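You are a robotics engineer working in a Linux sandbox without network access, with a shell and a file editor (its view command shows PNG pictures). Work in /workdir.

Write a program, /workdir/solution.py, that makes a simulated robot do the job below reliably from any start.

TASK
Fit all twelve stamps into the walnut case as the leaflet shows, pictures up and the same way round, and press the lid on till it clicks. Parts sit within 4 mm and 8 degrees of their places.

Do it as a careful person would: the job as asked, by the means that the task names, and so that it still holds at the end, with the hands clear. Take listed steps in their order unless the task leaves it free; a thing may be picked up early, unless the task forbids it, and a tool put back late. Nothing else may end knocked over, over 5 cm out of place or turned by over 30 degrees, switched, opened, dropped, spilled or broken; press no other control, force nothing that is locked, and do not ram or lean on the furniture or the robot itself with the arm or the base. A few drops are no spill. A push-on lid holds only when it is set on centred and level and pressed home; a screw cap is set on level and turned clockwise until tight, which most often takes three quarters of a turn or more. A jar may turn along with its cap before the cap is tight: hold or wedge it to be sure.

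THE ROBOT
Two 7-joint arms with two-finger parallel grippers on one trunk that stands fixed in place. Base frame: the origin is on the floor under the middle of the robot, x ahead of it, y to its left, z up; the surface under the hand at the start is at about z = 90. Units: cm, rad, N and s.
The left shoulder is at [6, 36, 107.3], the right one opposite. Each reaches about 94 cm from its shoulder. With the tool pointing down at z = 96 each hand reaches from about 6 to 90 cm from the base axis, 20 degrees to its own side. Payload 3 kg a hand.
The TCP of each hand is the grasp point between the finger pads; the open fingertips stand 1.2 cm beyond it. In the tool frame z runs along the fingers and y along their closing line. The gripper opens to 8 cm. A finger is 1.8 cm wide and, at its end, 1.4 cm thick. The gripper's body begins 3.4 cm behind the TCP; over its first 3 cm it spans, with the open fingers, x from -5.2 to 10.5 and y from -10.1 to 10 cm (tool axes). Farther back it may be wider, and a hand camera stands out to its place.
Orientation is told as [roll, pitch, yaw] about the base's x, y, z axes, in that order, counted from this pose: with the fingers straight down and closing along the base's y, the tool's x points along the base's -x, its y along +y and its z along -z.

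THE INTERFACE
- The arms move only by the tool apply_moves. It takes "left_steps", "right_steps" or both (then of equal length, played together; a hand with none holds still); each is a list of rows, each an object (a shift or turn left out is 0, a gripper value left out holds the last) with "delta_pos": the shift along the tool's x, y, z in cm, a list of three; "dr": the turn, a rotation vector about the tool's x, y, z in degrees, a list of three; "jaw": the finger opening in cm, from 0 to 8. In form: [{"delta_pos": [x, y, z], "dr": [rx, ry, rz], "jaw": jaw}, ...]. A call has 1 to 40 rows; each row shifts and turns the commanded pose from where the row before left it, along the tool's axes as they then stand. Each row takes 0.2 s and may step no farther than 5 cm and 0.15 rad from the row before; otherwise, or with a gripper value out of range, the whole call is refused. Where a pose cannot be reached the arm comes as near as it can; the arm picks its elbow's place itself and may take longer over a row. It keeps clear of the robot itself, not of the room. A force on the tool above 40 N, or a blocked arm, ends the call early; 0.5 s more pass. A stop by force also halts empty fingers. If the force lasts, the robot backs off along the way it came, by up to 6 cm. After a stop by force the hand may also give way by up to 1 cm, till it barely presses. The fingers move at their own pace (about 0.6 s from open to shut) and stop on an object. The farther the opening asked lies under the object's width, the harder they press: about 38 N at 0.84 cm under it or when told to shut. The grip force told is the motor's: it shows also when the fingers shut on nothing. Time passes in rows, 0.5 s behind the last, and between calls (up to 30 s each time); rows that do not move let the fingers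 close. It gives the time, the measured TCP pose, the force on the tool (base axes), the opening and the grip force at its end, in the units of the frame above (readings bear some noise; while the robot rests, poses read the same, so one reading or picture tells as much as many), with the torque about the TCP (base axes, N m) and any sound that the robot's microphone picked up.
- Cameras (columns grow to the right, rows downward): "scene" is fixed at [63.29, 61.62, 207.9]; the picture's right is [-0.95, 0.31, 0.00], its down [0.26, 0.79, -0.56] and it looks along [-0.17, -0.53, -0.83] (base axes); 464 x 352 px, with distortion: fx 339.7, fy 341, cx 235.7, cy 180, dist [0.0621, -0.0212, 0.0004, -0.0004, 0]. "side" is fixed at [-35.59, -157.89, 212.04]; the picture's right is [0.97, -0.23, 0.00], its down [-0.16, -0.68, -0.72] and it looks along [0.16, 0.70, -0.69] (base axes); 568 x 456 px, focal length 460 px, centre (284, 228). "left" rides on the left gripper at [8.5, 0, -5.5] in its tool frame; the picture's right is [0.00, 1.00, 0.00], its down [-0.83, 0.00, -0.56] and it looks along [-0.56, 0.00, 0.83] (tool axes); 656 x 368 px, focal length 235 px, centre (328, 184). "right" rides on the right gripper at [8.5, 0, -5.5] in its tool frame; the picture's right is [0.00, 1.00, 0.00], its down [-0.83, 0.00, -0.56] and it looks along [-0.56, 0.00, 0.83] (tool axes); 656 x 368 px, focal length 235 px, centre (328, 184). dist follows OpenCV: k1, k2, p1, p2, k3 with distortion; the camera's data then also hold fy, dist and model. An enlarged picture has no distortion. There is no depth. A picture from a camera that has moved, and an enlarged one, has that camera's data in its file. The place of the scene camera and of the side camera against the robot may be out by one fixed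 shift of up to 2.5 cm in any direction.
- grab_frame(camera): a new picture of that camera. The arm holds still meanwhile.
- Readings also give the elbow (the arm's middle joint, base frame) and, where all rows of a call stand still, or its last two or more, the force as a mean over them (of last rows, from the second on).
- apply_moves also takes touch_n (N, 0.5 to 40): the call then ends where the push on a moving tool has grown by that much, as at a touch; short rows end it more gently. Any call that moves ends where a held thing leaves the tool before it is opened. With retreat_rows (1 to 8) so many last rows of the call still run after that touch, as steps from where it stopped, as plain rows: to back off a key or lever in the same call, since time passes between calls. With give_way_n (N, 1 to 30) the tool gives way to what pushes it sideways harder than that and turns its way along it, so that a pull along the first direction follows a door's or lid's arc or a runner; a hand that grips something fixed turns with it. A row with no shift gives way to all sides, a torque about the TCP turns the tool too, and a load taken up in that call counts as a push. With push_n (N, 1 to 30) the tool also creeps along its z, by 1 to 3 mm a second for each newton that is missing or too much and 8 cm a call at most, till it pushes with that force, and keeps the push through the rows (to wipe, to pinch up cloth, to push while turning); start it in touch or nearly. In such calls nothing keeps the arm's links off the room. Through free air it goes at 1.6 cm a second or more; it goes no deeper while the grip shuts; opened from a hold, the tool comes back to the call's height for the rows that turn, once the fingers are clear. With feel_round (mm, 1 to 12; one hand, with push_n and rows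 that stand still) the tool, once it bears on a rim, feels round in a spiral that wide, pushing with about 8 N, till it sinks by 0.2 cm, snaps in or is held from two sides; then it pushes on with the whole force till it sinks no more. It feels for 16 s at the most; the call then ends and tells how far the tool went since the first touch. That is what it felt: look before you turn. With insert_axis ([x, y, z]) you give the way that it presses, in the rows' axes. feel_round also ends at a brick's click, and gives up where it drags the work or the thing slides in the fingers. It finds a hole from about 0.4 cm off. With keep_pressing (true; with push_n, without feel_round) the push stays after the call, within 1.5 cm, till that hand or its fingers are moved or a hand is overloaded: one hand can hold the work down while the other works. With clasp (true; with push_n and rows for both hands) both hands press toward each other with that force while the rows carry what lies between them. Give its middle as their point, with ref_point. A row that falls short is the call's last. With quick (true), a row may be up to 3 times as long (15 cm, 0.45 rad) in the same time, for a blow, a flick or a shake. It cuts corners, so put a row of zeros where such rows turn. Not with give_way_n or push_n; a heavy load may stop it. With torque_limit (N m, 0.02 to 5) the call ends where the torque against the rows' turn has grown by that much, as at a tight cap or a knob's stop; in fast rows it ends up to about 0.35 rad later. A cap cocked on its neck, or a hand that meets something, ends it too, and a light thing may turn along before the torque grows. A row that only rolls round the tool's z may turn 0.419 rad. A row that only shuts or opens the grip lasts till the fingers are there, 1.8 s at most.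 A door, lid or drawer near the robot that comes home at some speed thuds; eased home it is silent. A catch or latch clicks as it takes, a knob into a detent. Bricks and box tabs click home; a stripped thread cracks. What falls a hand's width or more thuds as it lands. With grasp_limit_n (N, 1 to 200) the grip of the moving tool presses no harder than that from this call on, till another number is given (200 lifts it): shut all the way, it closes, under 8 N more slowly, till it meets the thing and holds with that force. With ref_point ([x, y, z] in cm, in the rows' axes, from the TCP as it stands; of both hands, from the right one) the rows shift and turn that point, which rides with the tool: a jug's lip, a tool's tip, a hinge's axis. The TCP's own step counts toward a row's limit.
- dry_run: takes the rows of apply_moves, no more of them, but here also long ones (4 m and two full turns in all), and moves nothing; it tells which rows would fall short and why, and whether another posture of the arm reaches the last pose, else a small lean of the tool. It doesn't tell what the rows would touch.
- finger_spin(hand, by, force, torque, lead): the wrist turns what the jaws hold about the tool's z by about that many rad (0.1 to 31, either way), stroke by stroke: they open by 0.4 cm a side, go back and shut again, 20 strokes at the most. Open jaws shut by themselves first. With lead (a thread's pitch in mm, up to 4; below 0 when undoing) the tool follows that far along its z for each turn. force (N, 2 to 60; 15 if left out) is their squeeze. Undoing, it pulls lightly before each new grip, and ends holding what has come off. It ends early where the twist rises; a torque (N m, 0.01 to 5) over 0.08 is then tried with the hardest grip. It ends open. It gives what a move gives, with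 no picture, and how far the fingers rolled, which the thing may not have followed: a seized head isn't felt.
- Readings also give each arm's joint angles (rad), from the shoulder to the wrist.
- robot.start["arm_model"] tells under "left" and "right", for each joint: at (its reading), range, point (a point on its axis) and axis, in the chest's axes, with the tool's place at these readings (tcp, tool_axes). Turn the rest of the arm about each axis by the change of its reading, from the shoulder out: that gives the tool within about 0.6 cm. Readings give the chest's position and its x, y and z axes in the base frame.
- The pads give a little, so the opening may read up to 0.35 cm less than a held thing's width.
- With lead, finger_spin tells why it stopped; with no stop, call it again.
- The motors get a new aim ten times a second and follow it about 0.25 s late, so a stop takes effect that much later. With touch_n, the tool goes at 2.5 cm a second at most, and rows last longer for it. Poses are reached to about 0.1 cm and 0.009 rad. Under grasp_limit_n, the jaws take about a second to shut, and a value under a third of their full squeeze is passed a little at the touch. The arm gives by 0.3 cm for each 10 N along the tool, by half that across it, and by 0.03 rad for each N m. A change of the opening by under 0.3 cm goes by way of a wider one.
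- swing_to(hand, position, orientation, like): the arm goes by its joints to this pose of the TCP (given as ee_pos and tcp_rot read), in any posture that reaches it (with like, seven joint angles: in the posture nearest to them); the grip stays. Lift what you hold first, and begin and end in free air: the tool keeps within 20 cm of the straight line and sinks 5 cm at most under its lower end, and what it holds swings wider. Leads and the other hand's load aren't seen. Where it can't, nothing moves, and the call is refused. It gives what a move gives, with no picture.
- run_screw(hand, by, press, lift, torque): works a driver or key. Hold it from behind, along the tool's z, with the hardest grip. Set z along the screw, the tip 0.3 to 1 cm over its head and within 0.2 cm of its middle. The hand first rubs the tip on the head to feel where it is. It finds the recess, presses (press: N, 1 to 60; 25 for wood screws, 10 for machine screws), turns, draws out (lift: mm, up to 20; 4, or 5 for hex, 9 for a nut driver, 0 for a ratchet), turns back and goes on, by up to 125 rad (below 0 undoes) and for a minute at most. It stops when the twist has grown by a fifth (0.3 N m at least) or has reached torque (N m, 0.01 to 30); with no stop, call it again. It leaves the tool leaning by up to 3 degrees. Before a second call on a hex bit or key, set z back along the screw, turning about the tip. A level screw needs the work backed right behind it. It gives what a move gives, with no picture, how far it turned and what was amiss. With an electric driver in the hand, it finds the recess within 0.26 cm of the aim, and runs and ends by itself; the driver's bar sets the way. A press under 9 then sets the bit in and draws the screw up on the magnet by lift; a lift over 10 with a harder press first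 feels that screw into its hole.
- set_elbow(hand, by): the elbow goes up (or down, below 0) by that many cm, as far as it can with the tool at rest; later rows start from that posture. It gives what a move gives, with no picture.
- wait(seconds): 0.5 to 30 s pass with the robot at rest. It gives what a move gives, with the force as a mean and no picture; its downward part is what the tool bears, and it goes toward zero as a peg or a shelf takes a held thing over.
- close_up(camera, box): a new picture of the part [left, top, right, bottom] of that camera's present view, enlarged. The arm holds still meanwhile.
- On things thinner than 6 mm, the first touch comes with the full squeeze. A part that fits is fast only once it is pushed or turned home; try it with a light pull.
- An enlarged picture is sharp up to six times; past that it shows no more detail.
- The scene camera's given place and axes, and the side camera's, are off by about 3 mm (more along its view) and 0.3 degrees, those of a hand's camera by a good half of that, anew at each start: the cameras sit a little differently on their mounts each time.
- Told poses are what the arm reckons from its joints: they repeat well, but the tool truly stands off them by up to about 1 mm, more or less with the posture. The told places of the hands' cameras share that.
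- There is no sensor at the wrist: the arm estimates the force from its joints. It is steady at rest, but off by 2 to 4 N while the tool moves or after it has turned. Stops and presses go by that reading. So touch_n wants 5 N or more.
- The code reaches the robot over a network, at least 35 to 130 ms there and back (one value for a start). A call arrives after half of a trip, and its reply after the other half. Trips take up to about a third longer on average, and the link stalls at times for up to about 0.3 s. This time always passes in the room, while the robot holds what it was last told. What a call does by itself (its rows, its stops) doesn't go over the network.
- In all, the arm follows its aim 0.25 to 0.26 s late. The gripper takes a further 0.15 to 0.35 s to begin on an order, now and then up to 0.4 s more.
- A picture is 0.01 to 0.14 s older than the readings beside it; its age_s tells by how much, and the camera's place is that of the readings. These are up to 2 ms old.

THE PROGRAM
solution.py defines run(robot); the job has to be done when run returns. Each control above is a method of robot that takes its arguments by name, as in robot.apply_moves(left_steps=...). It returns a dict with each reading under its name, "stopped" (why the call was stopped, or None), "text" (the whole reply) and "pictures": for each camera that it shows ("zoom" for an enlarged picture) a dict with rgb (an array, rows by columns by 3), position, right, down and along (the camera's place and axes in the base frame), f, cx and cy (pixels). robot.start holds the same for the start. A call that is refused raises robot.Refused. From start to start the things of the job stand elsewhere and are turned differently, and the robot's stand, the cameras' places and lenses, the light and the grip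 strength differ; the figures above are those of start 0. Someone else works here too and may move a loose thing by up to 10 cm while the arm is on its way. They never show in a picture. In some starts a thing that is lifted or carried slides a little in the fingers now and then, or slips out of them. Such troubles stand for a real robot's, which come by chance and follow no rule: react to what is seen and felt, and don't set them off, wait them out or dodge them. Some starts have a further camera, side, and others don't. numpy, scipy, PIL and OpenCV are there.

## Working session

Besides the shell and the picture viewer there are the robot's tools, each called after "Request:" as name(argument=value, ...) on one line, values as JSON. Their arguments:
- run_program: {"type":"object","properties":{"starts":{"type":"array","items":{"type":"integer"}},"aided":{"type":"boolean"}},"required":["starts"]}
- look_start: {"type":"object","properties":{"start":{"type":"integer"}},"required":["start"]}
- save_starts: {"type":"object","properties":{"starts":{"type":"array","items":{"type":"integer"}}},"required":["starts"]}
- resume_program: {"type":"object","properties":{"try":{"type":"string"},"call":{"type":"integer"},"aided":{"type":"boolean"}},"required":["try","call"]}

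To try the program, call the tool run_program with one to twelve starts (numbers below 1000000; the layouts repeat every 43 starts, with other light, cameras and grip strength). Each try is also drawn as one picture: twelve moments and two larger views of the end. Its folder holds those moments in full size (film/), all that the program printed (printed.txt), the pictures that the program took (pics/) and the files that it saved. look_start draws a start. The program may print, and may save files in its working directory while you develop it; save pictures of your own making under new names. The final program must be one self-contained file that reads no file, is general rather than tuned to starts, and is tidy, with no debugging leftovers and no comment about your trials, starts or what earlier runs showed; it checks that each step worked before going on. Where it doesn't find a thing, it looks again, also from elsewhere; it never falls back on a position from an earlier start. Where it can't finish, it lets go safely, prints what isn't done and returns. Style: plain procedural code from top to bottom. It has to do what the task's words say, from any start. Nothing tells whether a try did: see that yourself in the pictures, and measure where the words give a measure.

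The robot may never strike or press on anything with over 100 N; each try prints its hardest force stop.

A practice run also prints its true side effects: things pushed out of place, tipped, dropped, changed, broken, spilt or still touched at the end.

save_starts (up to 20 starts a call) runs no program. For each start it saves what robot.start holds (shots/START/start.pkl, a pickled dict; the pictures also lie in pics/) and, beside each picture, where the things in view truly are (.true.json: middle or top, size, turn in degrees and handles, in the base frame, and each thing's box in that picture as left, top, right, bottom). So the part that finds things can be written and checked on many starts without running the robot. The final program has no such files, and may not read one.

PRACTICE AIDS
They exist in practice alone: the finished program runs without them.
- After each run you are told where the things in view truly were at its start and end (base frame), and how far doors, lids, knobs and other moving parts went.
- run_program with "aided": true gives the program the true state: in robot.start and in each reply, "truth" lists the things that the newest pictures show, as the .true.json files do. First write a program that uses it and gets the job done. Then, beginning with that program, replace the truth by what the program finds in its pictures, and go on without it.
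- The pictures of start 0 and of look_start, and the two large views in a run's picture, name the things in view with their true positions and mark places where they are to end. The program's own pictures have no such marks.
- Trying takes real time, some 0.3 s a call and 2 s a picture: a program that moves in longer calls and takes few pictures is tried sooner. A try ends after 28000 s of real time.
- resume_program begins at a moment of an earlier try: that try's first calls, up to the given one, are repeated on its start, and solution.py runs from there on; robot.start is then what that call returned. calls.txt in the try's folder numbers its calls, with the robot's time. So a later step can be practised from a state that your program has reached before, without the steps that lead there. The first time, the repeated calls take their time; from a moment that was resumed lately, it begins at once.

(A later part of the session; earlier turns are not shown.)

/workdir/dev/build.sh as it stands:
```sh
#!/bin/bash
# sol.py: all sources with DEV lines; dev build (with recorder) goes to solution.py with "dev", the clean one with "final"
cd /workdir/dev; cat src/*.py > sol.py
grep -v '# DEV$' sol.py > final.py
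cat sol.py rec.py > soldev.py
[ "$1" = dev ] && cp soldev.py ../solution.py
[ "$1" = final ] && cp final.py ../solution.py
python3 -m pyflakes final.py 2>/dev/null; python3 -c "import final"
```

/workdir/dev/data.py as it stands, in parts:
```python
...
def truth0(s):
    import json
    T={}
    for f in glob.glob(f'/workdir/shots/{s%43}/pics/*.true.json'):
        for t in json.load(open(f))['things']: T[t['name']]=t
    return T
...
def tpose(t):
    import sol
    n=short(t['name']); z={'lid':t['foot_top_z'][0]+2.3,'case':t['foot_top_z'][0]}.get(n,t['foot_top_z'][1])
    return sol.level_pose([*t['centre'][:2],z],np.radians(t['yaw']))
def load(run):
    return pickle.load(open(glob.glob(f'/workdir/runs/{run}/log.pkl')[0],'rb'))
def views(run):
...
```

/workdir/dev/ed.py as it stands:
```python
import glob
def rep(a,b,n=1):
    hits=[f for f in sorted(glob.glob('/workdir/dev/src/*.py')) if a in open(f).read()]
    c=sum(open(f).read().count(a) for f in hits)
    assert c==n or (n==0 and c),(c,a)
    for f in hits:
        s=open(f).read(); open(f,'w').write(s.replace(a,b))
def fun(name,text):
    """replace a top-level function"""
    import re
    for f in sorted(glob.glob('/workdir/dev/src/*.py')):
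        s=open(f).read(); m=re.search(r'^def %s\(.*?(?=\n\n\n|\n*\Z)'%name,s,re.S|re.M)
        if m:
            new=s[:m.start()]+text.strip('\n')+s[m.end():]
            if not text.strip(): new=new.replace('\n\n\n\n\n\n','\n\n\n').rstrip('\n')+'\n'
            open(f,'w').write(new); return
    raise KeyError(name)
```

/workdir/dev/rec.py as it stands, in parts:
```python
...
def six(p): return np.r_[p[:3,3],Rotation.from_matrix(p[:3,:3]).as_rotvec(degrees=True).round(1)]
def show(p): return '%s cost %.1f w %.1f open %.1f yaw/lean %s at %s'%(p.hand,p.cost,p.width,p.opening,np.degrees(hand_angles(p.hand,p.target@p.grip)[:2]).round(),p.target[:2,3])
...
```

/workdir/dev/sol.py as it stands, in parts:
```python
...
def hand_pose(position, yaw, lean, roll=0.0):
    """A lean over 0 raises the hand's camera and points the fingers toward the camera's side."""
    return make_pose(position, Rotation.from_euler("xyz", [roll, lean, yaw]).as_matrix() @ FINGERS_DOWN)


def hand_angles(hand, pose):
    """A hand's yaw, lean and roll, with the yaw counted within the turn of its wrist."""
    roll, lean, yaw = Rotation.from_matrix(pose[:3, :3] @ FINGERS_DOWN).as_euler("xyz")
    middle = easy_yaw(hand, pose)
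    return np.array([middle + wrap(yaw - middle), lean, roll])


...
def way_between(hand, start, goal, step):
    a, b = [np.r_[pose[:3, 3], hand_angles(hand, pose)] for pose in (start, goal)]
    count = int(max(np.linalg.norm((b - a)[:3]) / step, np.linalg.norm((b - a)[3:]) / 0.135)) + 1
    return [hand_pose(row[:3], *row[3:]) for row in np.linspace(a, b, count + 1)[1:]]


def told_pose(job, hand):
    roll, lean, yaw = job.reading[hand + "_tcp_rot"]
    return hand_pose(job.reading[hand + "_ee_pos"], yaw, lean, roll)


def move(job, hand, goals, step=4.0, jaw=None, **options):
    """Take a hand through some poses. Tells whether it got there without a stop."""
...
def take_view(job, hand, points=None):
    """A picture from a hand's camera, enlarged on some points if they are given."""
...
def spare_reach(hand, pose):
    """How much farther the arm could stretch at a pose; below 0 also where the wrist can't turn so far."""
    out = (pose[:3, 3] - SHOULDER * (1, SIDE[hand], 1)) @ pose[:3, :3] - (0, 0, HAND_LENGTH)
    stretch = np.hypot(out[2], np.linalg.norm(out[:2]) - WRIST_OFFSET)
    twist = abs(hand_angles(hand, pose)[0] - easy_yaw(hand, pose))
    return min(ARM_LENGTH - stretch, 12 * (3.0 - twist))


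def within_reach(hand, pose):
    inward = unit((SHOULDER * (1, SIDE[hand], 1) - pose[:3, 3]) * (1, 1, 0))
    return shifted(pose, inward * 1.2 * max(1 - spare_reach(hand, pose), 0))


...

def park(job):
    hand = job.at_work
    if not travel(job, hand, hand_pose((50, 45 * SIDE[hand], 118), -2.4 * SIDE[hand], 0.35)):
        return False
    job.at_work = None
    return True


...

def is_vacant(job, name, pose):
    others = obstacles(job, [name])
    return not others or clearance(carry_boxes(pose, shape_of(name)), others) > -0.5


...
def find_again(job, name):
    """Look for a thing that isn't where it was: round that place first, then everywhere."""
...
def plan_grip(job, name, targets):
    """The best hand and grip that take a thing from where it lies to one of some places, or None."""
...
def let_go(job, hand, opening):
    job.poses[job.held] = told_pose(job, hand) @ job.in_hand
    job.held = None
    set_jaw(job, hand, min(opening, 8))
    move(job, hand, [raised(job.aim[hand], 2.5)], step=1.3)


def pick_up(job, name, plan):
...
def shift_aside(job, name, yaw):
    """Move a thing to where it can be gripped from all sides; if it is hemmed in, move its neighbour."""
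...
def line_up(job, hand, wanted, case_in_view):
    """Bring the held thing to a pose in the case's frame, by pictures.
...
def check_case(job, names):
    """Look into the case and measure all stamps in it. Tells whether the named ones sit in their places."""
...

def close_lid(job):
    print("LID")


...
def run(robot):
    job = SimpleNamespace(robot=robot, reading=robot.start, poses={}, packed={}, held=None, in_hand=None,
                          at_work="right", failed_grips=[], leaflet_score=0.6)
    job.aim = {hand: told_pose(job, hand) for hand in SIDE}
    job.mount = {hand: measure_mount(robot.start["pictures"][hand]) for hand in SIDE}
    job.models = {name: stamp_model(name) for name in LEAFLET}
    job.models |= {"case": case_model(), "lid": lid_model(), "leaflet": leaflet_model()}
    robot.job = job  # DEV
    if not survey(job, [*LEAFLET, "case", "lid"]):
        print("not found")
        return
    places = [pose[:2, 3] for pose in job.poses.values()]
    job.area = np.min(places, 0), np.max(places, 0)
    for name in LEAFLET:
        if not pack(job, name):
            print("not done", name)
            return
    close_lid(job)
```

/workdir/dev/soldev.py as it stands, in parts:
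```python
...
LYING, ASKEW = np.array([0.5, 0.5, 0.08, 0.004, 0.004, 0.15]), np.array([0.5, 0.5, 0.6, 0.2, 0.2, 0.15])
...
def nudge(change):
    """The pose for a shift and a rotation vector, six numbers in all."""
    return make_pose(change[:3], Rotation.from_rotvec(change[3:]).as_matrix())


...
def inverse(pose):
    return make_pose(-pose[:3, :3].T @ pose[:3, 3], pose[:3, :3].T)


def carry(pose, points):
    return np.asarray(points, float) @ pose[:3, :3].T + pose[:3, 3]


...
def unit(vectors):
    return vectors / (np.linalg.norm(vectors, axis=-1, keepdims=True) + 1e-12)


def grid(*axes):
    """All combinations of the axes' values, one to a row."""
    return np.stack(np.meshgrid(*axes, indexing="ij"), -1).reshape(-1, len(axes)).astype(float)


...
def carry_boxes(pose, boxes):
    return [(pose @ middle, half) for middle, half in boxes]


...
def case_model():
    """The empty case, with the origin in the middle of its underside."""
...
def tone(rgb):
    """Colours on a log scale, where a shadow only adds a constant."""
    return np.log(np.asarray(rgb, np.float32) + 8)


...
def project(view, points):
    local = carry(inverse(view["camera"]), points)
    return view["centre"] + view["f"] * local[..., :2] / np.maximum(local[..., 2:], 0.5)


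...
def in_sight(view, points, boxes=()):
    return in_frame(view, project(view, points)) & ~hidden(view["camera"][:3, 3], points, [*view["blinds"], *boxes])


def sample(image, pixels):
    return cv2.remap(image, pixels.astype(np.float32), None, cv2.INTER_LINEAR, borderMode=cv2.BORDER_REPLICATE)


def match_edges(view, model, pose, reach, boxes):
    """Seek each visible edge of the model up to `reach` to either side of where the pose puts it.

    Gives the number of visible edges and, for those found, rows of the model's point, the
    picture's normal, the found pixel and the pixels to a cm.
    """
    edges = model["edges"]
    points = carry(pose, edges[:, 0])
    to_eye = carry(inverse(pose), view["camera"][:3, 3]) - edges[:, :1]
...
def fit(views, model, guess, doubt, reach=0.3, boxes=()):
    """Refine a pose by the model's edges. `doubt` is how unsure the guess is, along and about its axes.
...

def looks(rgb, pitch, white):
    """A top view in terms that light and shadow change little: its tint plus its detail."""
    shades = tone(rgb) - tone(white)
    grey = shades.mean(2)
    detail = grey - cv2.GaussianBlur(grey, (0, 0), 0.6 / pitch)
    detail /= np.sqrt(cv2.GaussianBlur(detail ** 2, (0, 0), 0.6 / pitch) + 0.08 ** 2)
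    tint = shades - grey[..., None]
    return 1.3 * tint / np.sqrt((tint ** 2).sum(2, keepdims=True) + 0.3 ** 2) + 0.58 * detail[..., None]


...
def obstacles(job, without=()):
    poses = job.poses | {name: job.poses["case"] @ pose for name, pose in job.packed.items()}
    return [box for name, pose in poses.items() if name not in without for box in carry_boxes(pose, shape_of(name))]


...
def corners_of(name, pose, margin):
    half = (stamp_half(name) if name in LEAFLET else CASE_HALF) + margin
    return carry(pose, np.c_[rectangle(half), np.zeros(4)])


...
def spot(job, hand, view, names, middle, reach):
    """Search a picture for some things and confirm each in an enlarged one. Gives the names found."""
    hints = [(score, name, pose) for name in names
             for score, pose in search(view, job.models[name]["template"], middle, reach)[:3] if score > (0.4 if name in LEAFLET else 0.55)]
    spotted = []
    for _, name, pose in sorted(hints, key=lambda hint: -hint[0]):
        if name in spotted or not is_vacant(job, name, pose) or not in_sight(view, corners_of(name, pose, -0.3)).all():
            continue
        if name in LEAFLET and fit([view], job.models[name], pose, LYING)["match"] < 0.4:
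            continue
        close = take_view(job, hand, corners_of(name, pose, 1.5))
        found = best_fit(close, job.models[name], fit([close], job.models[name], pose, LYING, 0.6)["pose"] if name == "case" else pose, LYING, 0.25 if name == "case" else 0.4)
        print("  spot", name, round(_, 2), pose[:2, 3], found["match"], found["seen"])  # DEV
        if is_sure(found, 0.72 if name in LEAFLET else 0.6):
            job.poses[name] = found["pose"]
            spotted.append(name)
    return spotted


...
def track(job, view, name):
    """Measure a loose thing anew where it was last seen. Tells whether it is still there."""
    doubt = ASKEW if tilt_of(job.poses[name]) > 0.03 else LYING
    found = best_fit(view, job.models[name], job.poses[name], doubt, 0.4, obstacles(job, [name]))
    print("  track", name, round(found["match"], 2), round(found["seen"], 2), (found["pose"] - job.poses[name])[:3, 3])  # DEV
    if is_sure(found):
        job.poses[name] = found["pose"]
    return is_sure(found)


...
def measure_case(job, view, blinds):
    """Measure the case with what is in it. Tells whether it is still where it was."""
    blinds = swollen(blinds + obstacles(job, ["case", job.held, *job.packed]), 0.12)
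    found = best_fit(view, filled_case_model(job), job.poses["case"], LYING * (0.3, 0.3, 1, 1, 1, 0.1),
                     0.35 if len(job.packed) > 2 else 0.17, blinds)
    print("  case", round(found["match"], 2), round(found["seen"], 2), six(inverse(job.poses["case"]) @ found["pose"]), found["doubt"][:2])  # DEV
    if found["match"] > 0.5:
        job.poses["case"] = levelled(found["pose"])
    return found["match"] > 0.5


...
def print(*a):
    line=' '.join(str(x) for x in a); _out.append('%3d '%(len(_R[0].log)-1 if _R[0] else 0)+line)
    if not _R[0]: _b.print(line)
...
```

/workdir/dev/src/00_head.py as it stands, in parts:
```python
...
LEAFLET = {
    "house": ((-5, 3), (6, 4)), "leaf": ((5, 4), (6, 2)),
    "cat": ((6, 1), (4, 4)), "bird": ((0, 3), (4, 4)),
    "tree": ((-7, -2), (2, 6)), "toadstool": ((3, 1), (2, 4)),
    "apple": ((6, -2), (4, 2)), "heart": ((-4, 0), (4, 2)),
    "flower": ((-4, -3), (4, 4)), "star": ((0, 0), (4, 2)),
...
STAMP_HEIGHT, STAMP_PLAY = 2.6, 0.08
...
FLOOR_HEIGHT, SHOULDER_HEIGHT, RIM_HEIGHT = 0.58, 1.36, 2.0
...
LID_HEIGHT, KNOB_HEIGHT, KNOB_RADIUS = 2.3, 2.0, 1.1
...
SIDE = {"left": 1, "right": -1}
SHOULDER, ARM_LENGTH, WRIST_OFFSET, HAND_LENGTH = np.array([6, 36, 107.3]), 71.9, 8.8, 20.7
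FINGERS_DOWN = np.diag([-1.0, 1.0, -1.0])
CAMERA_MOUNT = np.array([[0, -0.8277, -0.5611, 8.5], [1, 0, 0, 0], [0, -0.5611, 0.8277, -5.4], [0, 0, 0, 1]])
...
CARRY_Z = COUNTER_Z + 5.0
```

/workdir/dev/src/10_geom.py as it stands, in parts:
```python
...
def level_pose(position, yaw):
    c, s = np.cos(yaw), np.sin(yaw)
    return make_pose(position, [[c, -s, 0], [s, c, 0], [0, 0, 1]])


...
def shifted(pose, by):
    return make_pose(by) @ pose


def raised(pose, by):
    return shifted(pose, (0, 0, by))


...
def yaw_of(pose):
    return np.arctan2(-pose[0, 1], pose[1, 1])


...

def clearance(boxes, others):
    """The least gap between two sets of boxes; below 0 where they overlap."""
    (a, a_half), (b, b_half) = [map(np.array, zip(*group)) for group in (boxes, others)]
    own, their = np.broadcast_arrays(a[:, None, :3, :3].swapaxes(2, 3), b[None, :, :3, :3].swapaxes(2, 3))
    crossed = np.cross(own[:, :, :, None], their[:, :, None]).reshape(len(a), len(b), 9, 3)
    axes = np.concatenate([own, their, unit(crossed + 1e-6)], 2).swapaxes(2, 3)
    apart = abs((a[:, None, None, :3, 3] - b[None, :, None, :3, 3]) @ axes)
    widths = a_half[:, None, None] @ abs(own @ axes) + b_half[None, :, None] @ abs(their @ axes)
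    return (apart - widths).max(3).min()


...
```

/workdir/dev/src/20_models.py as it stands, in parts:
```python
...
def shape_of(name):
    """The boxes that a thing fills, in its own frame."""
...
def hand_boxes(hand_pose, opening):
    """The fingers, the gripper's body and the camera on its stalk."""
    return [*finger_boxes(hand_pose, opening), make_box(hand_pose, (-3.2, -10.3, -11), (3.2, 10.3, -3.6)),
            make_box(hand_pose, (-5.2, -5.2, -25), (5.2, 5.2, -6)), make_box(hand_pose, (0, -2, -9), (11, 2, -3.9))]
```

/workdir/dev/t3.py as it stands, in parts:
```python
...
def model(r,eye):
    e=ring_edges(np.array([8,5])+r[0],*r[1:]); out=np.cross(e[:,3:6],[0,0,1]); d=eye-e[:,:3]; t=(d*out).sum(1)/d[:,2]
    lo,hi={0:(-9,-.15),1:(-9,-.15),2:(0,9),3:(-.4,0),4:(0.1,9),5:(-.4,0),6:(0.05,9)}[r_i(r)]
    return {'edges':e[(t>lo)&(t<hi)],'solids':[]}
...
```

View /tmp/m.png

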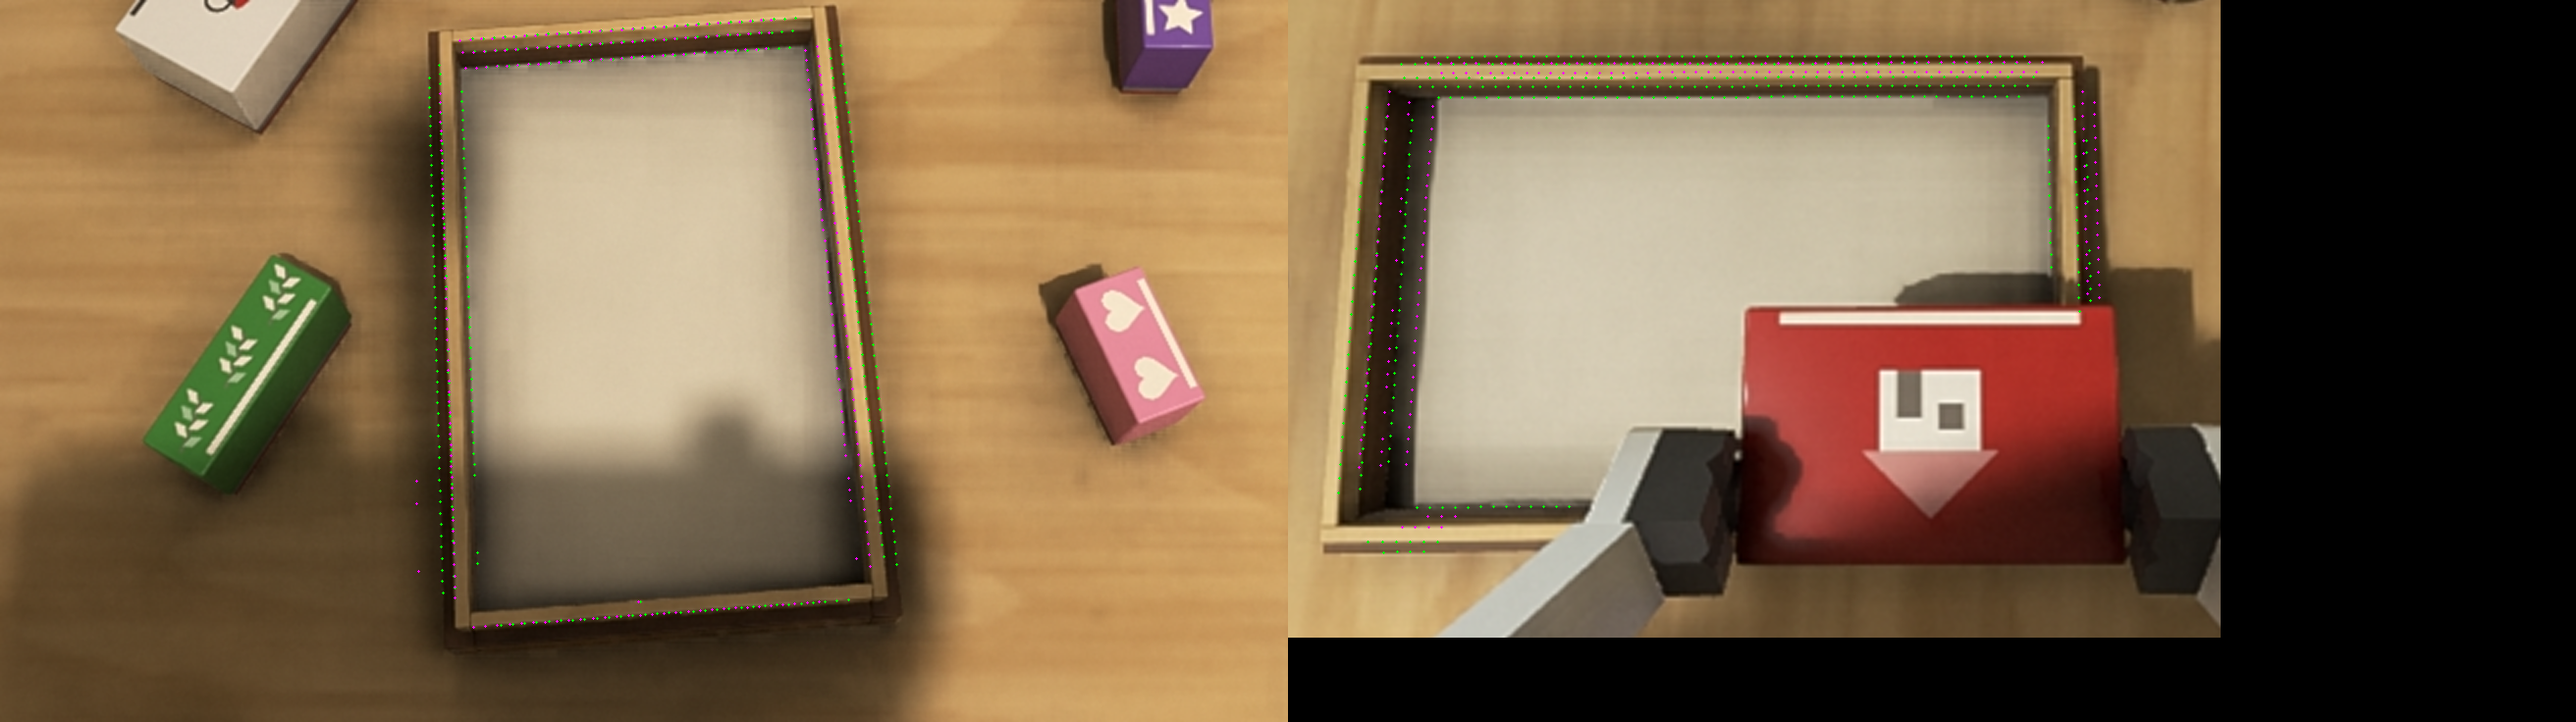

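```bash
cd /workdir/dev; cat > /tmp/e.py <<'E'
from ed import *
fun('match_edges','''
def visible_edges(view, model, pose, boxes):
    """The edges of a model that show, with their pixels, their normals in the picture and the pixels to a cm."""
    edges = model["edges"]
    points = carry(pose, edges[:, 0])
    to_eye = carry(inverse(pose), view["camera"][:3, 3]) - edges[:, :1]
    keep = ((edges[:, 3:5] * to_eye).sum(2) > 0).all(1)
    keep &= in_sight(view, points, [*boxes, *carry_boxes(pose, model["solids"])])
    edges, points = edges[keep], points[keep]
    pixels = project(view, points)
    along, across = [project(view, points + 0.05 * edges[:, k] @ pose[:3, :3].T) - pixels for k in (1, 2)]
    normal = unit(along)[:, ::-1] * (1, -1)
    normal *= np.sign((normal * across).sum(1, keepdims=True))
    return edges, pixels, normal, view["f"] / carry(inverse(view["camera"]), points)[:, 2]


def likeness(change, edges):
    """How well changes of tone, a row of them for each edge, agree with the change across that edge."""
    expected = tone(edges[:, 6:]) - tone(edges[:, 5:6])
    agreement = (change * unit(expected)).sum(2)
    stray = np.linalg.norm(change - agreement[..., None] * unit(expected), axis=2)
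    return (agreement - 0.7 * stray) / np.linalg.norm(expected, axis=2)


def match_edges(view, model, pose, reach, boxes):
    """Seek each visible edge of the model up to `reach` to either side of where the pose puts it.

    Gives the number of visible edges and, for those found, rows of the model's point, the
    picture's normal, the found pixel and the pixels to a cm.
    """
    edges, pixels, normal, zoom = visible_edges(view, model, pose, boxes)
    if len(edges) < 4:
        return 0, np.zeros((0, 8))
    span = np.maximum(reach * zoom, 1.6)
    steps = np.arange(-np.ceil(span.max()) - 5, np.ceil(span.max()) + 5.1, 0.5)
    line = pixels[:, None] + steps[:, None] * normal[:, None]
    profile = sum(sample(view["rgb"], line + k * normal[:, None, ::-1] * (1, -1)) for k in (-0.8, 0, 0.8)) / 3

    # The likeliest place is where the colour changes in the way that the model says.
    shades = tone(profile)
    score = likeness(np.roll(shades, -3, 1) - np.roll(shades, 3, 1), edges)
    score *= np.where(abs(steps) <= span[:, None], 1 - 0.3 * (steps / span[:, None]) ** 2, 0)
    best = steps[score.argmax(1)]

    # The exact place is the middle of the slope there.
    contrast = (profile * unit(edges[:, 6] - edges[:, 5])[:, None]).sum(2)
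    slope = np.maximum(np.gradient(contrast, axis=1), 0) ** 2 + 1e-9
    for _ in range(4):
        weight = slope * np.exp(-0.5 * ((steps - best[:, None]) / 1.1) ** 2)
        best = (weight * steps).sum(1) / weight.sum(1)
    found = score.max(1) > 0.16
    return len(edges), np.c_[edges[:, 0], normal, pixels + best[:, None] * normal, zoom][found]
''')
fun('best_fit','')
rep('''def looks(rgb''','''def likely_poses(view, model, guess, spread, boxes):
    """The poses within `spread` of a guess at which the picture is most like the model's edges."""
    parts = visible_edges(view, model, guess, boxes)
    edges, _, normal, zoom = [part[::len(part) // 120 + 1] for part in parts]
    if len(edges) < 12:
        return []
    marks = np.arange(-spread, spread + 0.01, 0.1)
    changes = grid(marks, marks, [0], [0], [0], np.arange(-2, 3) * 0.12 / abs(edges[:, 0]).max())
    points = edges[:, :1] + changes[:, :3] + np.cross(changes[:, 3:], edges[:, :1])
    pixels, shades = project(view, carry(guess, points)), tone(view["rgb"])
    step = (normal * np.maximum(0.07 * zoom, 1.2)[:, None])[:, None]
    score = likeness(sample(shades, pixels + step) - sample(shades, pixels - step), edges)
    score = np.clip(score, 0, 0.5).mean(0).reshape(len(marks), len(marks), -1)
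    peaks = score * (score == ndimage.maximum_filter(score, (3, 3, 9)))
    return [guess @ nudge(change) for change in changes[np.argsort(-peaks.ravel())[:3]]]


def best_fit(view, model, guess, doubt, spread, boxes=()):
    """The fit from a guess or, unless that is near perfect, the best one within `spread` of it."""
    fits = [fit([view], model, guess, doubt, 0.25, boxes)]
    if fits[0]["match"] < 0.88:
        fits += [fit([view], model, pose, doubt, 0.15, boxes)
                 for pose in likely_poses(view, model, guess, spread, boxes)]
    return max(fits, key=lambda found: found["match"] - 0.05 * np.linalg.norm((found["pose"] - guess)[:3, 3]))


def looks(rgb''')
rep('''fit([close], job.models[name], pose, LYING, 0.6)["pose"] if name == "case" else pose, LYING, 0.25 if name == "case" else 0.4)''','pose, LYING, 1.0)')
rep('doubt, 0.4, obstacles(job, [name]))','doubt, 1.0, obstacles(job, [name]))')
rep('''LYING * (0.3, 0.3, 1, 1, 1, 0.1),
                     0.35 if len(job.packed) > 2 else 0.17, blinds)''','''LYING * (0.3, 0.3, 1, 1, 1, 0.1), 0.8, blinds)''')
E
./p /tmp/e.py; ./build.sh; cat > /tmp/a.py <<'E'
from data import *
from soldev import *
import time
M=case_model(); rng=np.random.default_rng(0)
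for run in ['007_start0','007_start10','007_start11','007_start2','007_start24','007_start8','008_start1','008_start19','008_start22','008_start28','008_start29','008_start7','011_start11']:
    T=tpose(truth0(int(run.split('start')[1]))['walnut stamp case']); res=[]
    for v in views(run)[:30]:
        if v['call']>26 and run[:3]=='011': break
        if not in_sight(v,corners_of('case',T,-.3)).all(): continue
        for k in range(3):
            g=T@nudge([*rng.uniform(-.7,.7,2),0,0,0,rng.uniform(-.025,.025)]); t=time.time()
            f=best_fit(v,M,g,LYING,1.0); f0=fit([v],M,T,LYING,.15)
            res.append((f['match'],f0['match'],np.linalg.norm((f['pose']-T)[:2,3]),time.time()-t,v['f']))
    r=np.array(res); print(run,len(r),'min',r.min(0),'med',np.median(r,0),'max',r.max(0))
E
./p /tmp/a.py
```

```text
Traceback (most recent call last):
  File "/tmp/a.py", line 7, in <module>
    for v in views(run)[:30]:
             ~~~~~^^^^^
  File "/workdir/dev/data.py", line 40, in views
    log=load(run); mt={h:sol.measure_mount(log[0][2]['pictures'][h]) for h in sol.SIDE}; out=[]; rd=log[0][2]; T={}
                                           ~~~~~~~~~^^^^^^^^^^^^
KeyError: 'pictures'
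```

```bash
cd /workdir/dev; cat > /tmp/b.py <<'E'
from data import *
for run in ['007_start0','008_start1']:
    L=load(run); print(len(L),[ (type(e),e[0],list(e[2].keys())[:8] if isinstance(e[2],dict) else None) for e in L[:3]])
E
./p /tmp/b.py; ls *.py
```

```text
36 [(<class 'tuple'>, 'cloud stamp', ['walnut stamp case', 'house stamp', 'bird stamp', 'leaf stamp', 'toadstool stamp', 'cat stamp', 'tree stamp', 'heart stamp']), (<class 'tuple'>, 'cat stamp', ['walnut stamp case', 'house stamp', 'bird stamp', 'leaf stamp', 'toadstool stamp', 'cat stamp', 'tree stamp', 'heart stamp']), (<class 'tuple'>, 'toadstool stamp', ['walnut stamp case', 'house stamp', 'bird stamp', 'leaf stamp', 'toadstool stamp', 'cat stamp', 'tree stamp', 'heart stamp'])]
25 [(<class 'tuple'>, 'start', ['stopped', 'text', 't', 'left_ee_pos', 'left_tcp_rot', 'left_contact_force', 'left_moment', 'left_grip_width']), (<class 'tuple'>, 'apply_moves', ['stopped', 'text', 't', 'left_ee_pos', 'left_tcp_rot', 'left_contact_force', 'left_moment', 'left_grip_width']), (<class 'tuple'>, 'apply_moves', ['stopped', 'text', 't', 'left_ee_pos', 'left_tcp_rot', 'left_contact_force', 'left_moment', 'left_grip_width'])]
base.py
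data.py
e1.py
ed.py
final.py
gen.py
mont.py
prim.py
rec.py
sol.py
soldev.py
t1.py
t10.py
t11.py
t12.py
t2.py
t3.py
t4.py
t5.py
t6.py
t7.py
t8.py
t9.py
tex.py
tex2.py
top.py
v.py
```

```bash
cd /workdir/dev; sed -i "s/\['007_start0'.*'007_start8',/['009_start0','009_start2',/; s/and run\[:3\]=='011'//" /tmp/a.py; ./p /tmp/a.py
```

```text
009_start0 15 min [  0.49   0.51   0.07   0.13 234.8 ] med [  0.72   0.71   0.13   0.18 234.8 ] max [  0.84   0.84   0.28   0.2  960.1 ]
009_start2 12 min [  0.59   0.54   0.12   0.17 234.8 ] med [  0.68   0.67   0.15   0.18 234.8 ] max [  0.75   0.75   0.4    0.23 939.2 ]
008_start1 21 min [  0.57   0.57   0.03   0.05 234.8 ] med [  0.64   0.62   0.12   0.18 234.8 ] max [  0.99   0.99   0.38   0.27 234.8 ]
008_start19 18 min [  0.49   0.49   0.05   0.04 234.8 ] med [  0.71   0.68   0.25   0.17 234.8 ] max [  0.91   0.91   0.33   0.2  234.8 ]
008_start22 21 min [  0.49   0.55   0.01   0.17 234.8 ] med [  0.64   0.64   0.13   0.17 234.8 ] max [  0.86   0.86   0.55   0.18 234.8 ]
008_start28 24 min [  0.44   0.44   0.1    0.14 234.8 ] med [  0.71   0.68   0.29   0.18 234.8 ] max [  0.85   0.84   0.63   0.2  234.8 ]
008_start29 24 min [  0.6    0.6    0.06   0.16 234.8 ] med [  0.74   0.74   0.29   0.17 234.8 ] max [  0.9    0.9    0.54   0.2  234.8 ]
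008_start7 21 min [  0.49   0.52   0.06   0.15 234.8 ] med [  0.63   0.63   0.2    0.18 234.8 ] max [  0.8    0.8    0.27   0.2  234.8 ]
011_start11 12 min [  0.56   0.5    0.14   0.14 234.8 ] med [  0.72   0.68   0.16   0.17 234.8 ] max [  0.9    0.9    0.35   0.18 680.4 ]
```

```bash
cd /workdir/dev; cat > /tmp/b.py <<'E'
from data import *
for run in ['009_start0','009_start2','010_start0','010_start2','011_start0','011_start11']:
    L=load(run)
    for h in ('left','right'):
        q=np.array([r[h+'_joint angles'] for n,k,r in L if 't' in r]); print(run,h,q.min(0).round(2),q.max(0).round(2))
L=load('011_start0'); print(L[159][2]['text']); print(L[158][2]['text'][:40]); print(L[0][2]['arm_model']['right']['range'])
E
./p /tmp/b.py; cat ../runs/011_start0/printed.txt; ls ../runs/011_start0 ../runs/011_start0/film
```

```text
009_start0 left [ 0.06 -0.54 -0.26  1.92 -0.98  0.16 -2.95] [0.43 0.1  0.49 2.56 0.05 1.36 0.29]
009_start0 right [ 0.02 -0.54 -0.5   1.72 -0.87  0.11 -2.9 ] [0.43 0.17 0.08 2.66 0.   1.42 0.18]
009_start2 left [-0.1  -0.55 -0.35  0.45 -0.97  0.16 -3.5 ] [0.67 1.14 0.29 2.47 0.13 2.08 0.2 ]
009_start2 right [-0.14 -0.55 -0.51  1.   -0.93  0.12 -2.5 ] [0.36 0.91 0.47 2.5  0.1  1.45 0.34]
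010_start0 left [-0.64 -0.54 -0.26  0.99 -1.03  0.16 -2.87] [0.32 1.   1.   2.48 0.6  1.42 1.38]
010_start0 right [-0.2  -0.53 -0.23  0.8  -0.93  0.26 -2.46] [0.46 1.08 0.52 2.4  0.   1.42 0.18]
010_start2 left [-0.1  -0.6  -0.5   1.07 -0.97  0.16 -3.49] [0.89 0.88 0.35 2.47 0.53 1.38 1.01]
010_start2 right [-0.63 -0.58 -0.52  0.81 -1.18  0.06 -3.49] [0.58 1.09 0.89 2.5  0.41 1.54 1.52]
011_start0 left [ 0.11 -0.77 -1.    0.96 -0.97  0.16 -3.65] [1.2  1.04 0.26 2.48 1.13 1.59 1.66]
011_start0 right [ 0.1  -0.54 -0.71  0.47 -0.87  0.26 -3.61] [1.07 1.1  0.22 2.39 0.22 1.73 0.18]
011_start11 left [ 0.12 -0.53 -0.24  1.62 -0.97  0.15 -2.33] [ 0.26  0.08  0.3   2.48 -0.    1.44  0.19]
011_start11 right [ 0.08 -0.55 -0.48  0.72 -0.9   0.12 -2.53] [0.39 1.09 0.07 2.5  0.74 1.46 1.61]
t: 265.9
left_ee_pos: [49.88, 45.05, 117.86]
left_tcp_rot: [-0.002, 0.353, -2.4]
left_contact_force: [0.9, -0.3, -0.7]
left_moment: [0.05, 0.02, 0.14]
left_grip_width: 8.0
left_grip_force: 0.1
left_joint angles: [0.712, -0.695, -0.665, 2.358, -0.73, 1.201, -2.061]
left_elbow: [-2.21, 49.79, 135.7]
right_ee_pos: [74.42, -3.51, 98.35]
right_tcp_rot: [0.007, 0.351, 2.475]
right_contact_force: [-2.3, 0.3, -2.1]
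right_moment: [-0.16, -0.29, -0.22]
right_grip_width: 0.0
right_grip_force: 28.7
right_joint angles: [0.909, 0.752, -0.56, 1.36, 0.058, 0.976, -1.997]
right_elbow: [25.9, -17.58, 125.6]
right joints allow a turn about the tool's z of: [4.363, -1.745]
chest position: [-0.0, 0.04, 107.32]
chest axes: [[1.0, 0.0001, 0.0001], [-0.0001, 1.0, -0.0003], [-0.0001, 0.0003, 1.0]]
stopped in row 10 (right hand): the held thing left the tool; the commanded pose is now the measured one
t: 263.5
left_ee_pos: [49.9, 45.01, 117.
[[-2.86234, 2.86234], [-1.72788, 1.72788], [-2.86234, 2.86234], [0.10472, 3.03687], [-2.86234, 2.86234], [-0.57596, 3.12414], [-3.64774, 2.07694]]
real 205 cpu 22 packed 8 159 not done flower
../runs/011_start0:
calls.txt
dev.txt
film
film.png
log.pkl
pics
printed.txt
solution.py
states.pkl

../runs/011_start0/film:
00_0s.png
01_23s.png
02_37s.png
03_61s.png
04_86s.png
05_100s.png
06_121s.png
07_140s.png
08_166s.png
09_208s.png
10_235s.png
11_266s.png
```

```bash
cd /workdir/dev; cat > /tmp/e.py <<'E'
from ed import *
fun('travel','''
def route(job, hand, goal):
    """A way up, across and down to a pose that keeps the hand and its load clear of all known things."""
    start, body, least_z = job.aim[hand], hand_boxes(np.eye(4), 8), CARRY_Z + 7
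    if job.held:
        body += carry_boxes(job.in_hand, shape_of(job.held))
        least_z = CARRY_Z + start[2, 3] - lowest(carry_boxes(start, body))
    things, routes = obstacles(job, [job.held]), []
    for rise, farthest in grid([0, 3, 8], [200, 82, 72]):
        z = max(least_z, min(start[2, 3], goal[2, 3])) + rise
        above = [raised(pose, max(z - pose[2, 3], 0)) for pose in (start, goal)]
        drawn_back = [shifted(pose, (farthest - pose[0, 3], 0, 0)) for pose in above if pose[0, 3] > farthest]
        stations = [above[0], *drawn_back, above[1]]
        across = [within_reach(hand, pose) for a, b in zip(stations, stations[1:])
                  for pose in way_between(hand, a, b, 3)]
        room = min(clearance(carry_boxes(pose, body), things) for pose in across)
        routes.append((room, [above[0], *across[:-1], above[1], goal]))
        if room > 0.6:
            break
    return max(routes, key=lambda entry: entry[0])[1]


def unwind(job, hand):
    """Bring an arm back to a plain posture, high over the counter."""
    yaw, lean, _ = hand_angles(hand, job.aim[hand])
    move(job, hand, route(job, hand, hand_pose((66, 30 * SIDE[hand], 112), yaw, lean)))
    if job.reading["stopped"]:
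        return False
    try:
        job.reading = job.robot.swing_to(hand=hand, position=job.reading[hand + "_ee_pos"],
                                         orientation=job.reading[hand + "_tcp_rot"], like=PLAIN_POSTURE)
    except job.robot.Refused as e: print("  REFUSED", e); return True  # DEV
    except job.robot.Refused:
        return True
    print("  UNWOUND", job.reading[hand + "_joint angles"])  # DEV
    job.aim[hand] = told_pose(job, hand)
    return not job.reading["stopped"]


def travel(job, hand, goal, jaw=None):
    """Take a hand to a pose by a clear route, after the other hand has made room. Tells whether it got there."""
    if job.at_work not in (hand, None):
        park(job)
    job.at_work = hand
    for _ in range(2):
        is_wound = (abs(np.array(job.reading[hand + "_joint angles"][:5:2])) > (1.8, 1.8, 2.3)).any()
        if is_wound and not unwind(job, hand):
            return False
        arrived = move(job, hand, route(job, hand, goal), jaw=jaw)
        if arrived or job.reading["stopped"]:
            return arrived
    return False
''')
fun('park','''
def park(job):
    hand = job.at_work
    travel(job, hand, hand_pose((56, 52 * SIDE[hand], 116), -2.4 * SIDE[hand], -0.2))
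    job.at_work = None
''')
rep('''FINGERS_DOWN = np''','''PLAIN_POSTURE = [0, 0.4, 0, 1.8, 0, 0.8, -0.8]
FINGERS_DOWN = np''')
rep('''def clearance(boxes, others):
    """The least gap between two sets of boxes; below 0 where they overlap."""
''','''def lowest(boxes):
    return min(pose[2, 3] - abs(pose[2, :3]) @ half for pose, half in boxes)


def clearance(boxes, others):
    """The least gap between two sets of boxes; below 0 where they overlap."""
    if not others:
        return np.inf
''')
fun('is_vacant','''
def is_vacant(job, name, pose):
    return clearance(carry_boxes(pose, shape_of(name)), obstacles(job, [name])) > -0.5
''')
fun('close_lid','''
def lid_seat(turn=0.0):
    return level_pose((0, 0, SHOULDER_HEIGHT + LID_HEIGHT), turn)


def peeping_pose(job, hand, over_case):
    """Where to hold the lid so that the hand's camera sees the case beside it."""
    grip, case, options = inverse(job.in_hand), job.poses["case"], []
    camera_side = carry(over_case @ grip, CAMERA_MOUNT[:3, 3]) - over_case[:3, 3]
    for angle in np.arange(12) * np.pi / 6:
        by = 6.5 * np.array([np.cos(angle), np.sin(angle), 0])
        pose = case @ shifted(over_case, by)
        room = clearance(carry_boxes(pose, shape_of("lid")) + hand_boxes(pose @ grip, 3), obstacles(job, ["lid"]))
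        options.append((room > 0.4 and spare_reach(hand, pose @ grip) > 1, -by @ camera_side, shifted(over_case, by)))
    return max(options, key=lambda option: option[:2])[2]


def press_on(job, plan):
    hand, seat = plan.hand, inverse(job.poses["case"]) @ plan.target
    over_case = raised(seat, FLOOR_HEIGHT + STAMP_HEIGHT - SHOULDER_HEIGHT + 0.8)
    beside = peeping_pose(job, hand, over_case)
    if not travel(job, hand, job.poses["case"] @ raised(beside, 1) @ inverse(job.in_hand)):
        return False
    case = line_up(job, hand, beside, True)
    over_rim = raised(seat, RIM_HEIGHT - SHOULDER_HEIGHT + 0.3)
    if case is None or not move(job, hand, [case @ over_case @ inverse(job.in_hand)], step=1.5):
        return False
    case = line_up(job, hand, over_case, False)
    def tell(what):
        r = job.reading; v = take_view(job, hand); T = job.robot.truth
        print("  LID", what, r["t"], six(inverse(job.poses["case"] @ seat) @ told_pose(job, hand) @ job.in_hand), r[hand + "_contact_force"], r[hand + "_moment"], [l for l in r["text"].split("\\n") if not l.startswith(("left_", "right_", "chest", "t:")) and "joints allow" not in l])
        if T: print("     true", np.subtract(T["stamp case lid"]["centre"], T["walnut stamp case"]["centre"]), T["stamp case lid"]["yaw"], T["walnut stamp case"]["yaw"], T["stamp case lid"]["foot_top_z"], T["walnut stamp case"]["centre"])
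    tell("over")
    move(job, hand, [case @ raised(seat, -0.5) @ inverse(job.in_hand)], step=0.2, touch_n=7)
    tell("touch")
    down = (-job.aim[hand][2, :3]).tolist()
    job.reading = job.robot.apply_moves(**{hand + "_steps": [{}] * 10}, push_n=25, feel_round=3, insert_axis=down)
    job.aim[hand] = told_pose(job, hand)
    tell("feel")
    move(job, hand, [raised(job.aim[hand], -1.5)], step=0.1, touch_n=25)
    tell("press")
    let_go(job, hand, 4)
    tell("off")
    return True


def close_lid(job):
    for _ in range(3):
        plan = plan_grip(job, "lid", [job.poses["case"] @ lid_seat(turn) for turn in (0, np.pi)])
        if not plan:
            if not shift_aside(job, "lid", yaw_of(job.poses["case"])):
                return False
            continue
        print("lid", show(plan))  # DEV
        if not pick_up(job, "lid", plan):
            find_again(job, "lid")
        else:
            return press_on(job, plan)
''')
rep('''    for name in LEAFLET:
        if not pack''','''    check_case(job, [])
    if LID_ONLY: return close_lid(job)  # DEV
    for name in LEAFLET:
        if not pack''')
E
./p /tmp/e.py; echo "LID_ONLY=True" >> rec.py; ./build.sh dev
```

```text
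(no output)
```

Request:
run_program(starts=[0,2,11], aided=true)

```text
start 0: the program ran to its end; ended at 78 s after 48 calls; force stops 0; side effects: none; picture: runs/012_start0/film.png
truly, at the start (base frame, cm): walnut stamp case middle [76.0, 2.2, 91.0], turned -91.0 degrees; house stamp middle [61.2, 1.8, 91.3], turned -136.0 degrees; bird stamp middle [64.4, -18.9, 91.3], turned -135.0 degrees; leaf stamp middle [78.4, 18.0, 91.3], turned 146.0 degrees; toadstool stamp middle [69.0, 23.5, 91.3], turned 155.0 degrees; cat stamp middle [62.4, 23.6, 91.3], turned 15.0 degrees; tree stamp middle [81.1, -22.3, 91.3], turned 168.0 degrees; heart stamp middle [84.8, -12.1, 91.3], turned -55.0 degrees; star stamp middle [70.2, -15.0, 91.3], turned -91.0 degrees; flower stamp middle [76.2, -14.3, 91.3], turned -170.0 degrees; cup stamp middle [68.8, 16.0, 91.3], turned -1.0 degrees; apple stamp middle [88.8, 22.9, 91.3], turned 148.0 degrees; cloud stamp middle [74.1, 31.7, 91.3], turned -5.0 degrees; stamp case lid middle [78.0, -45.2, 92.2], turned 176.0 degrees
truly, at the end (base frame, cm): walnut stamp case middle [76.2, 1.8, 91.0], turned -92.0 degrees; house stamp middle [61.2, 1.8, 91.3], turned -136.0 degrees; bird stamp middle [64.4, -18.9, 91.3], turned -135.0 degrees; leaf stamp middle [78.4, 18.0, 91.3], turned 146.0 degrees; toadstool stamp middle [69.0, 23.5, 91.3], turned 155.0 degrees; cat stamp middle [62.4, 23.6, 91.3], turned 15.0 degrees; tree stamp middle [81.1, -22.3, 91.3], turned 168.0 degrees; heart stamp middle [84.8, -12.1, 91.3], turned -55.0 degrees; star stamp middle [70.2, -15.0, 91.3], turned -91.0 degrees; flower stamp middle [76.2, -14.3, 91.3], turned -170.0 degrees; cup stamp middle [68.8, 16.0, 91.3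], turned -1.0 degrees; apple stamp middle [88.8, 22.9, 91.3], turned 148.0 degrees; cloud stamp middle [74.1, 31.7, 91.3], turned -5.0 degrees; stamp case lid middle [76.2, 1.8, 93.6], turned -92.0 degrees; leaflet middle [99.0, -6.6, 103.3], turned -88.0 degrees
real 91 cpu 10 packed 0  48      true [0.  0.  2.6] -92.0 -92.0 [91.4, 95.8] [76.2, 1.8, 91.0]

start 2: the program ran to its end; ended at 83 s after 54 calls; force stops 0; side effects: none; picture: runs/012_start2/film.png
truly, at the start (base frame, cm): walnut stamp case middle [74.1, -2.7, 91.0], turned -92.0 degrees; house stamp middle [59.6, -12.1, 91.3], turned 91.0 degrees; bird stamp middle [63.8, 7.9, 91.3], turned 175.0 degrees; leaf stamp middle [83.5, 23.3, 91.3], turned 67.0 degrees; toadstool stamp middle [64.1, -3.9, 91.3], turned -31.0 degrees; cat stamp middle [63.1, 19.8, 91.3], turned -124.0 degrees; tree stamp middle [60.1, -20.5, 91.3], turned -2.0 degrees; heart stamp middle [69.7, -15.4, 91.3], turned -136.0 degrees; star stamp middle [69.6, -23.9, 91.3], turned 129.0 degrees; flower stamp middle [76.1, -24.3, 91.3], turned 21.0 degrees; cup stamp middle [71.1, 13.9, 91.3], turned 32.0 degrees; apple stamp middle [76.7, 20.7, 91.3], turned 149.0 degrees; cloud stamp middle [70.1, 24.1, 91.3], turned 157.0 degrees; stamp case lid middle [68.2, -42.0, 92.2], turned -58.0 degrees
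truly, at the end (base frame, cm): walnut stamp case middle [74.2, -2.9, 91.0], turned -95.0 degrees; house stamp middle [59.6, -12.1, 91.3], turned 91.0 degrees; bird stamp middle [63.8, 7.9, 91.3], turned 175.0 degrees; leaf stamp middle [83.5, 23.3, 91.3], turned 67.0 degrees; toadstool stamp middle [64.1, -3.9, 91.3], turned -31.0 degrees; cat stamp middle [63.1, 19.8, 91.3], turned -124.0 degrees; tree stamp middle [60.1, -20.5, 91.3], turned -2.0 degrees; heart stamp middle [69.7, -15.4, 91.3], turned -136.0 degrees; star stamp middle [69.6, -23.9, 91.3], turned 129.0 degrees; flower stamp middle [76.1, -24.3, 91.3], turned 21.0 degrees; cup stamp middle [71.1, 13.9, 91.3], turned 32.0 degrees; apple stamp middle [76.7, 20.7, 91.3], turned 149.0 degrees; cloud stamp middle [70.1, 24.1, 91.3], turned 157.0 degrees; stamp case lid middle [74.2, -2.9, 93.6], turned -95.0 degrees; leaflet middle [93.3, -3.5, 103.3], turned -90.0 degrees
real 101 cpu 13 packed 0  54      true [0.  0.  2.6] -95.0 -95.0 [91.4, 95.8] [74.2, -2.9, 91.0]

start 11: the program ran to its end; ended at 85 s after 50 calls; force stops 0; side effects: none; picture: runs/012_start11/film.png
truly, at the start (base frame, cm): walnut stamp case middle [75.7, 5.6, 91.0], turned -176.0 degrees; house stamp middle [77.0, -18.0, 91.3], turned 10.0 degrees; bird stamp middle [79.3, -34.2, 91.3], turned -39.0 degrees; leaf stamp middle [73.7, 16.1, 91.3], turned -30.0 degrees; toadstool stamp middle [62.2, 18.0, 91.3], turned -53.0 degrees; cat stamp middle [60.7, 4.4, 91.3], turned 54.0 degrees; tree stamp middle [64.8, -24.0, 91.3], turned 139.0 degrees; heart stamp middle [74.3, -7.0, 91.3], turned 21.0 degrees; star stamp middle [84.8, -8.8, 91.3], turned 179.0 degrees; flower stamp middle [59.6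, -4.3, 91.3], turned -24.0 degrees; cup stamp middle [85.0, 17.2, 91.3], turned 150.0 degrees; apple stamp middle [74.7, 29.5, 91.3], turned 44.0 degrees; cloud stamp middle [66.8, -15.0, 91.3], turned 169.0 degrees; stamp case lid middle [64.7, -40.8, 92.2], turned 85.0 degrees
truly, at the end (base frame, cm): walnut stamp case middle [75.5, 5.7, 91.0], turned -172.0 degrees; house stamp middle [77.0, -18.0, 91.3], turned 10.0 degrees; bird stamp middle [79.3, -34.2, 91.3], turned -39.0 degrees; leaf stamp middle [73.7, 16.1, 91.3], turned -30.0 degrees; toadstool stamp middle [62.2, 18.0, 91.3], turned -53.0 degrees; cat stamp middle [60.7, 4.4, 91.3], turned 54.0 degrees; tree stamp middle [64.8, -24.0, 91.3], turned 139.0 degrees; heart stamp middle [74.3, -7.0, 91.3], turned 21.0 degrees; star stamp middle [84.8, -8.8, 91.3], turned 179.0 degrees; flower stamp middle [59.6, -4.3, 91.3], turned -24.0 degrees; cup stamp middle [85.0, 17.2, 91.3], turned 150.0 degrees; apple stamp middle [74.7, 29.5, 91.3], turned 44.0 degrees; cloud stamp middle [66.8, -15.0, 91.3], turned 169.0 degrees; stamp case lid middle [75.5, 5.7, 93.6], turned -172.0 degrees; leaflet middle [101.1, -3.0, 103.3], turned -89.0 degrees
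real 100 cpu 12 packed 0  50      true [0.  0.  2.6] -172.0 -172.0 [91.4, 95.8] [75.5, 5.7, 91.0]
```

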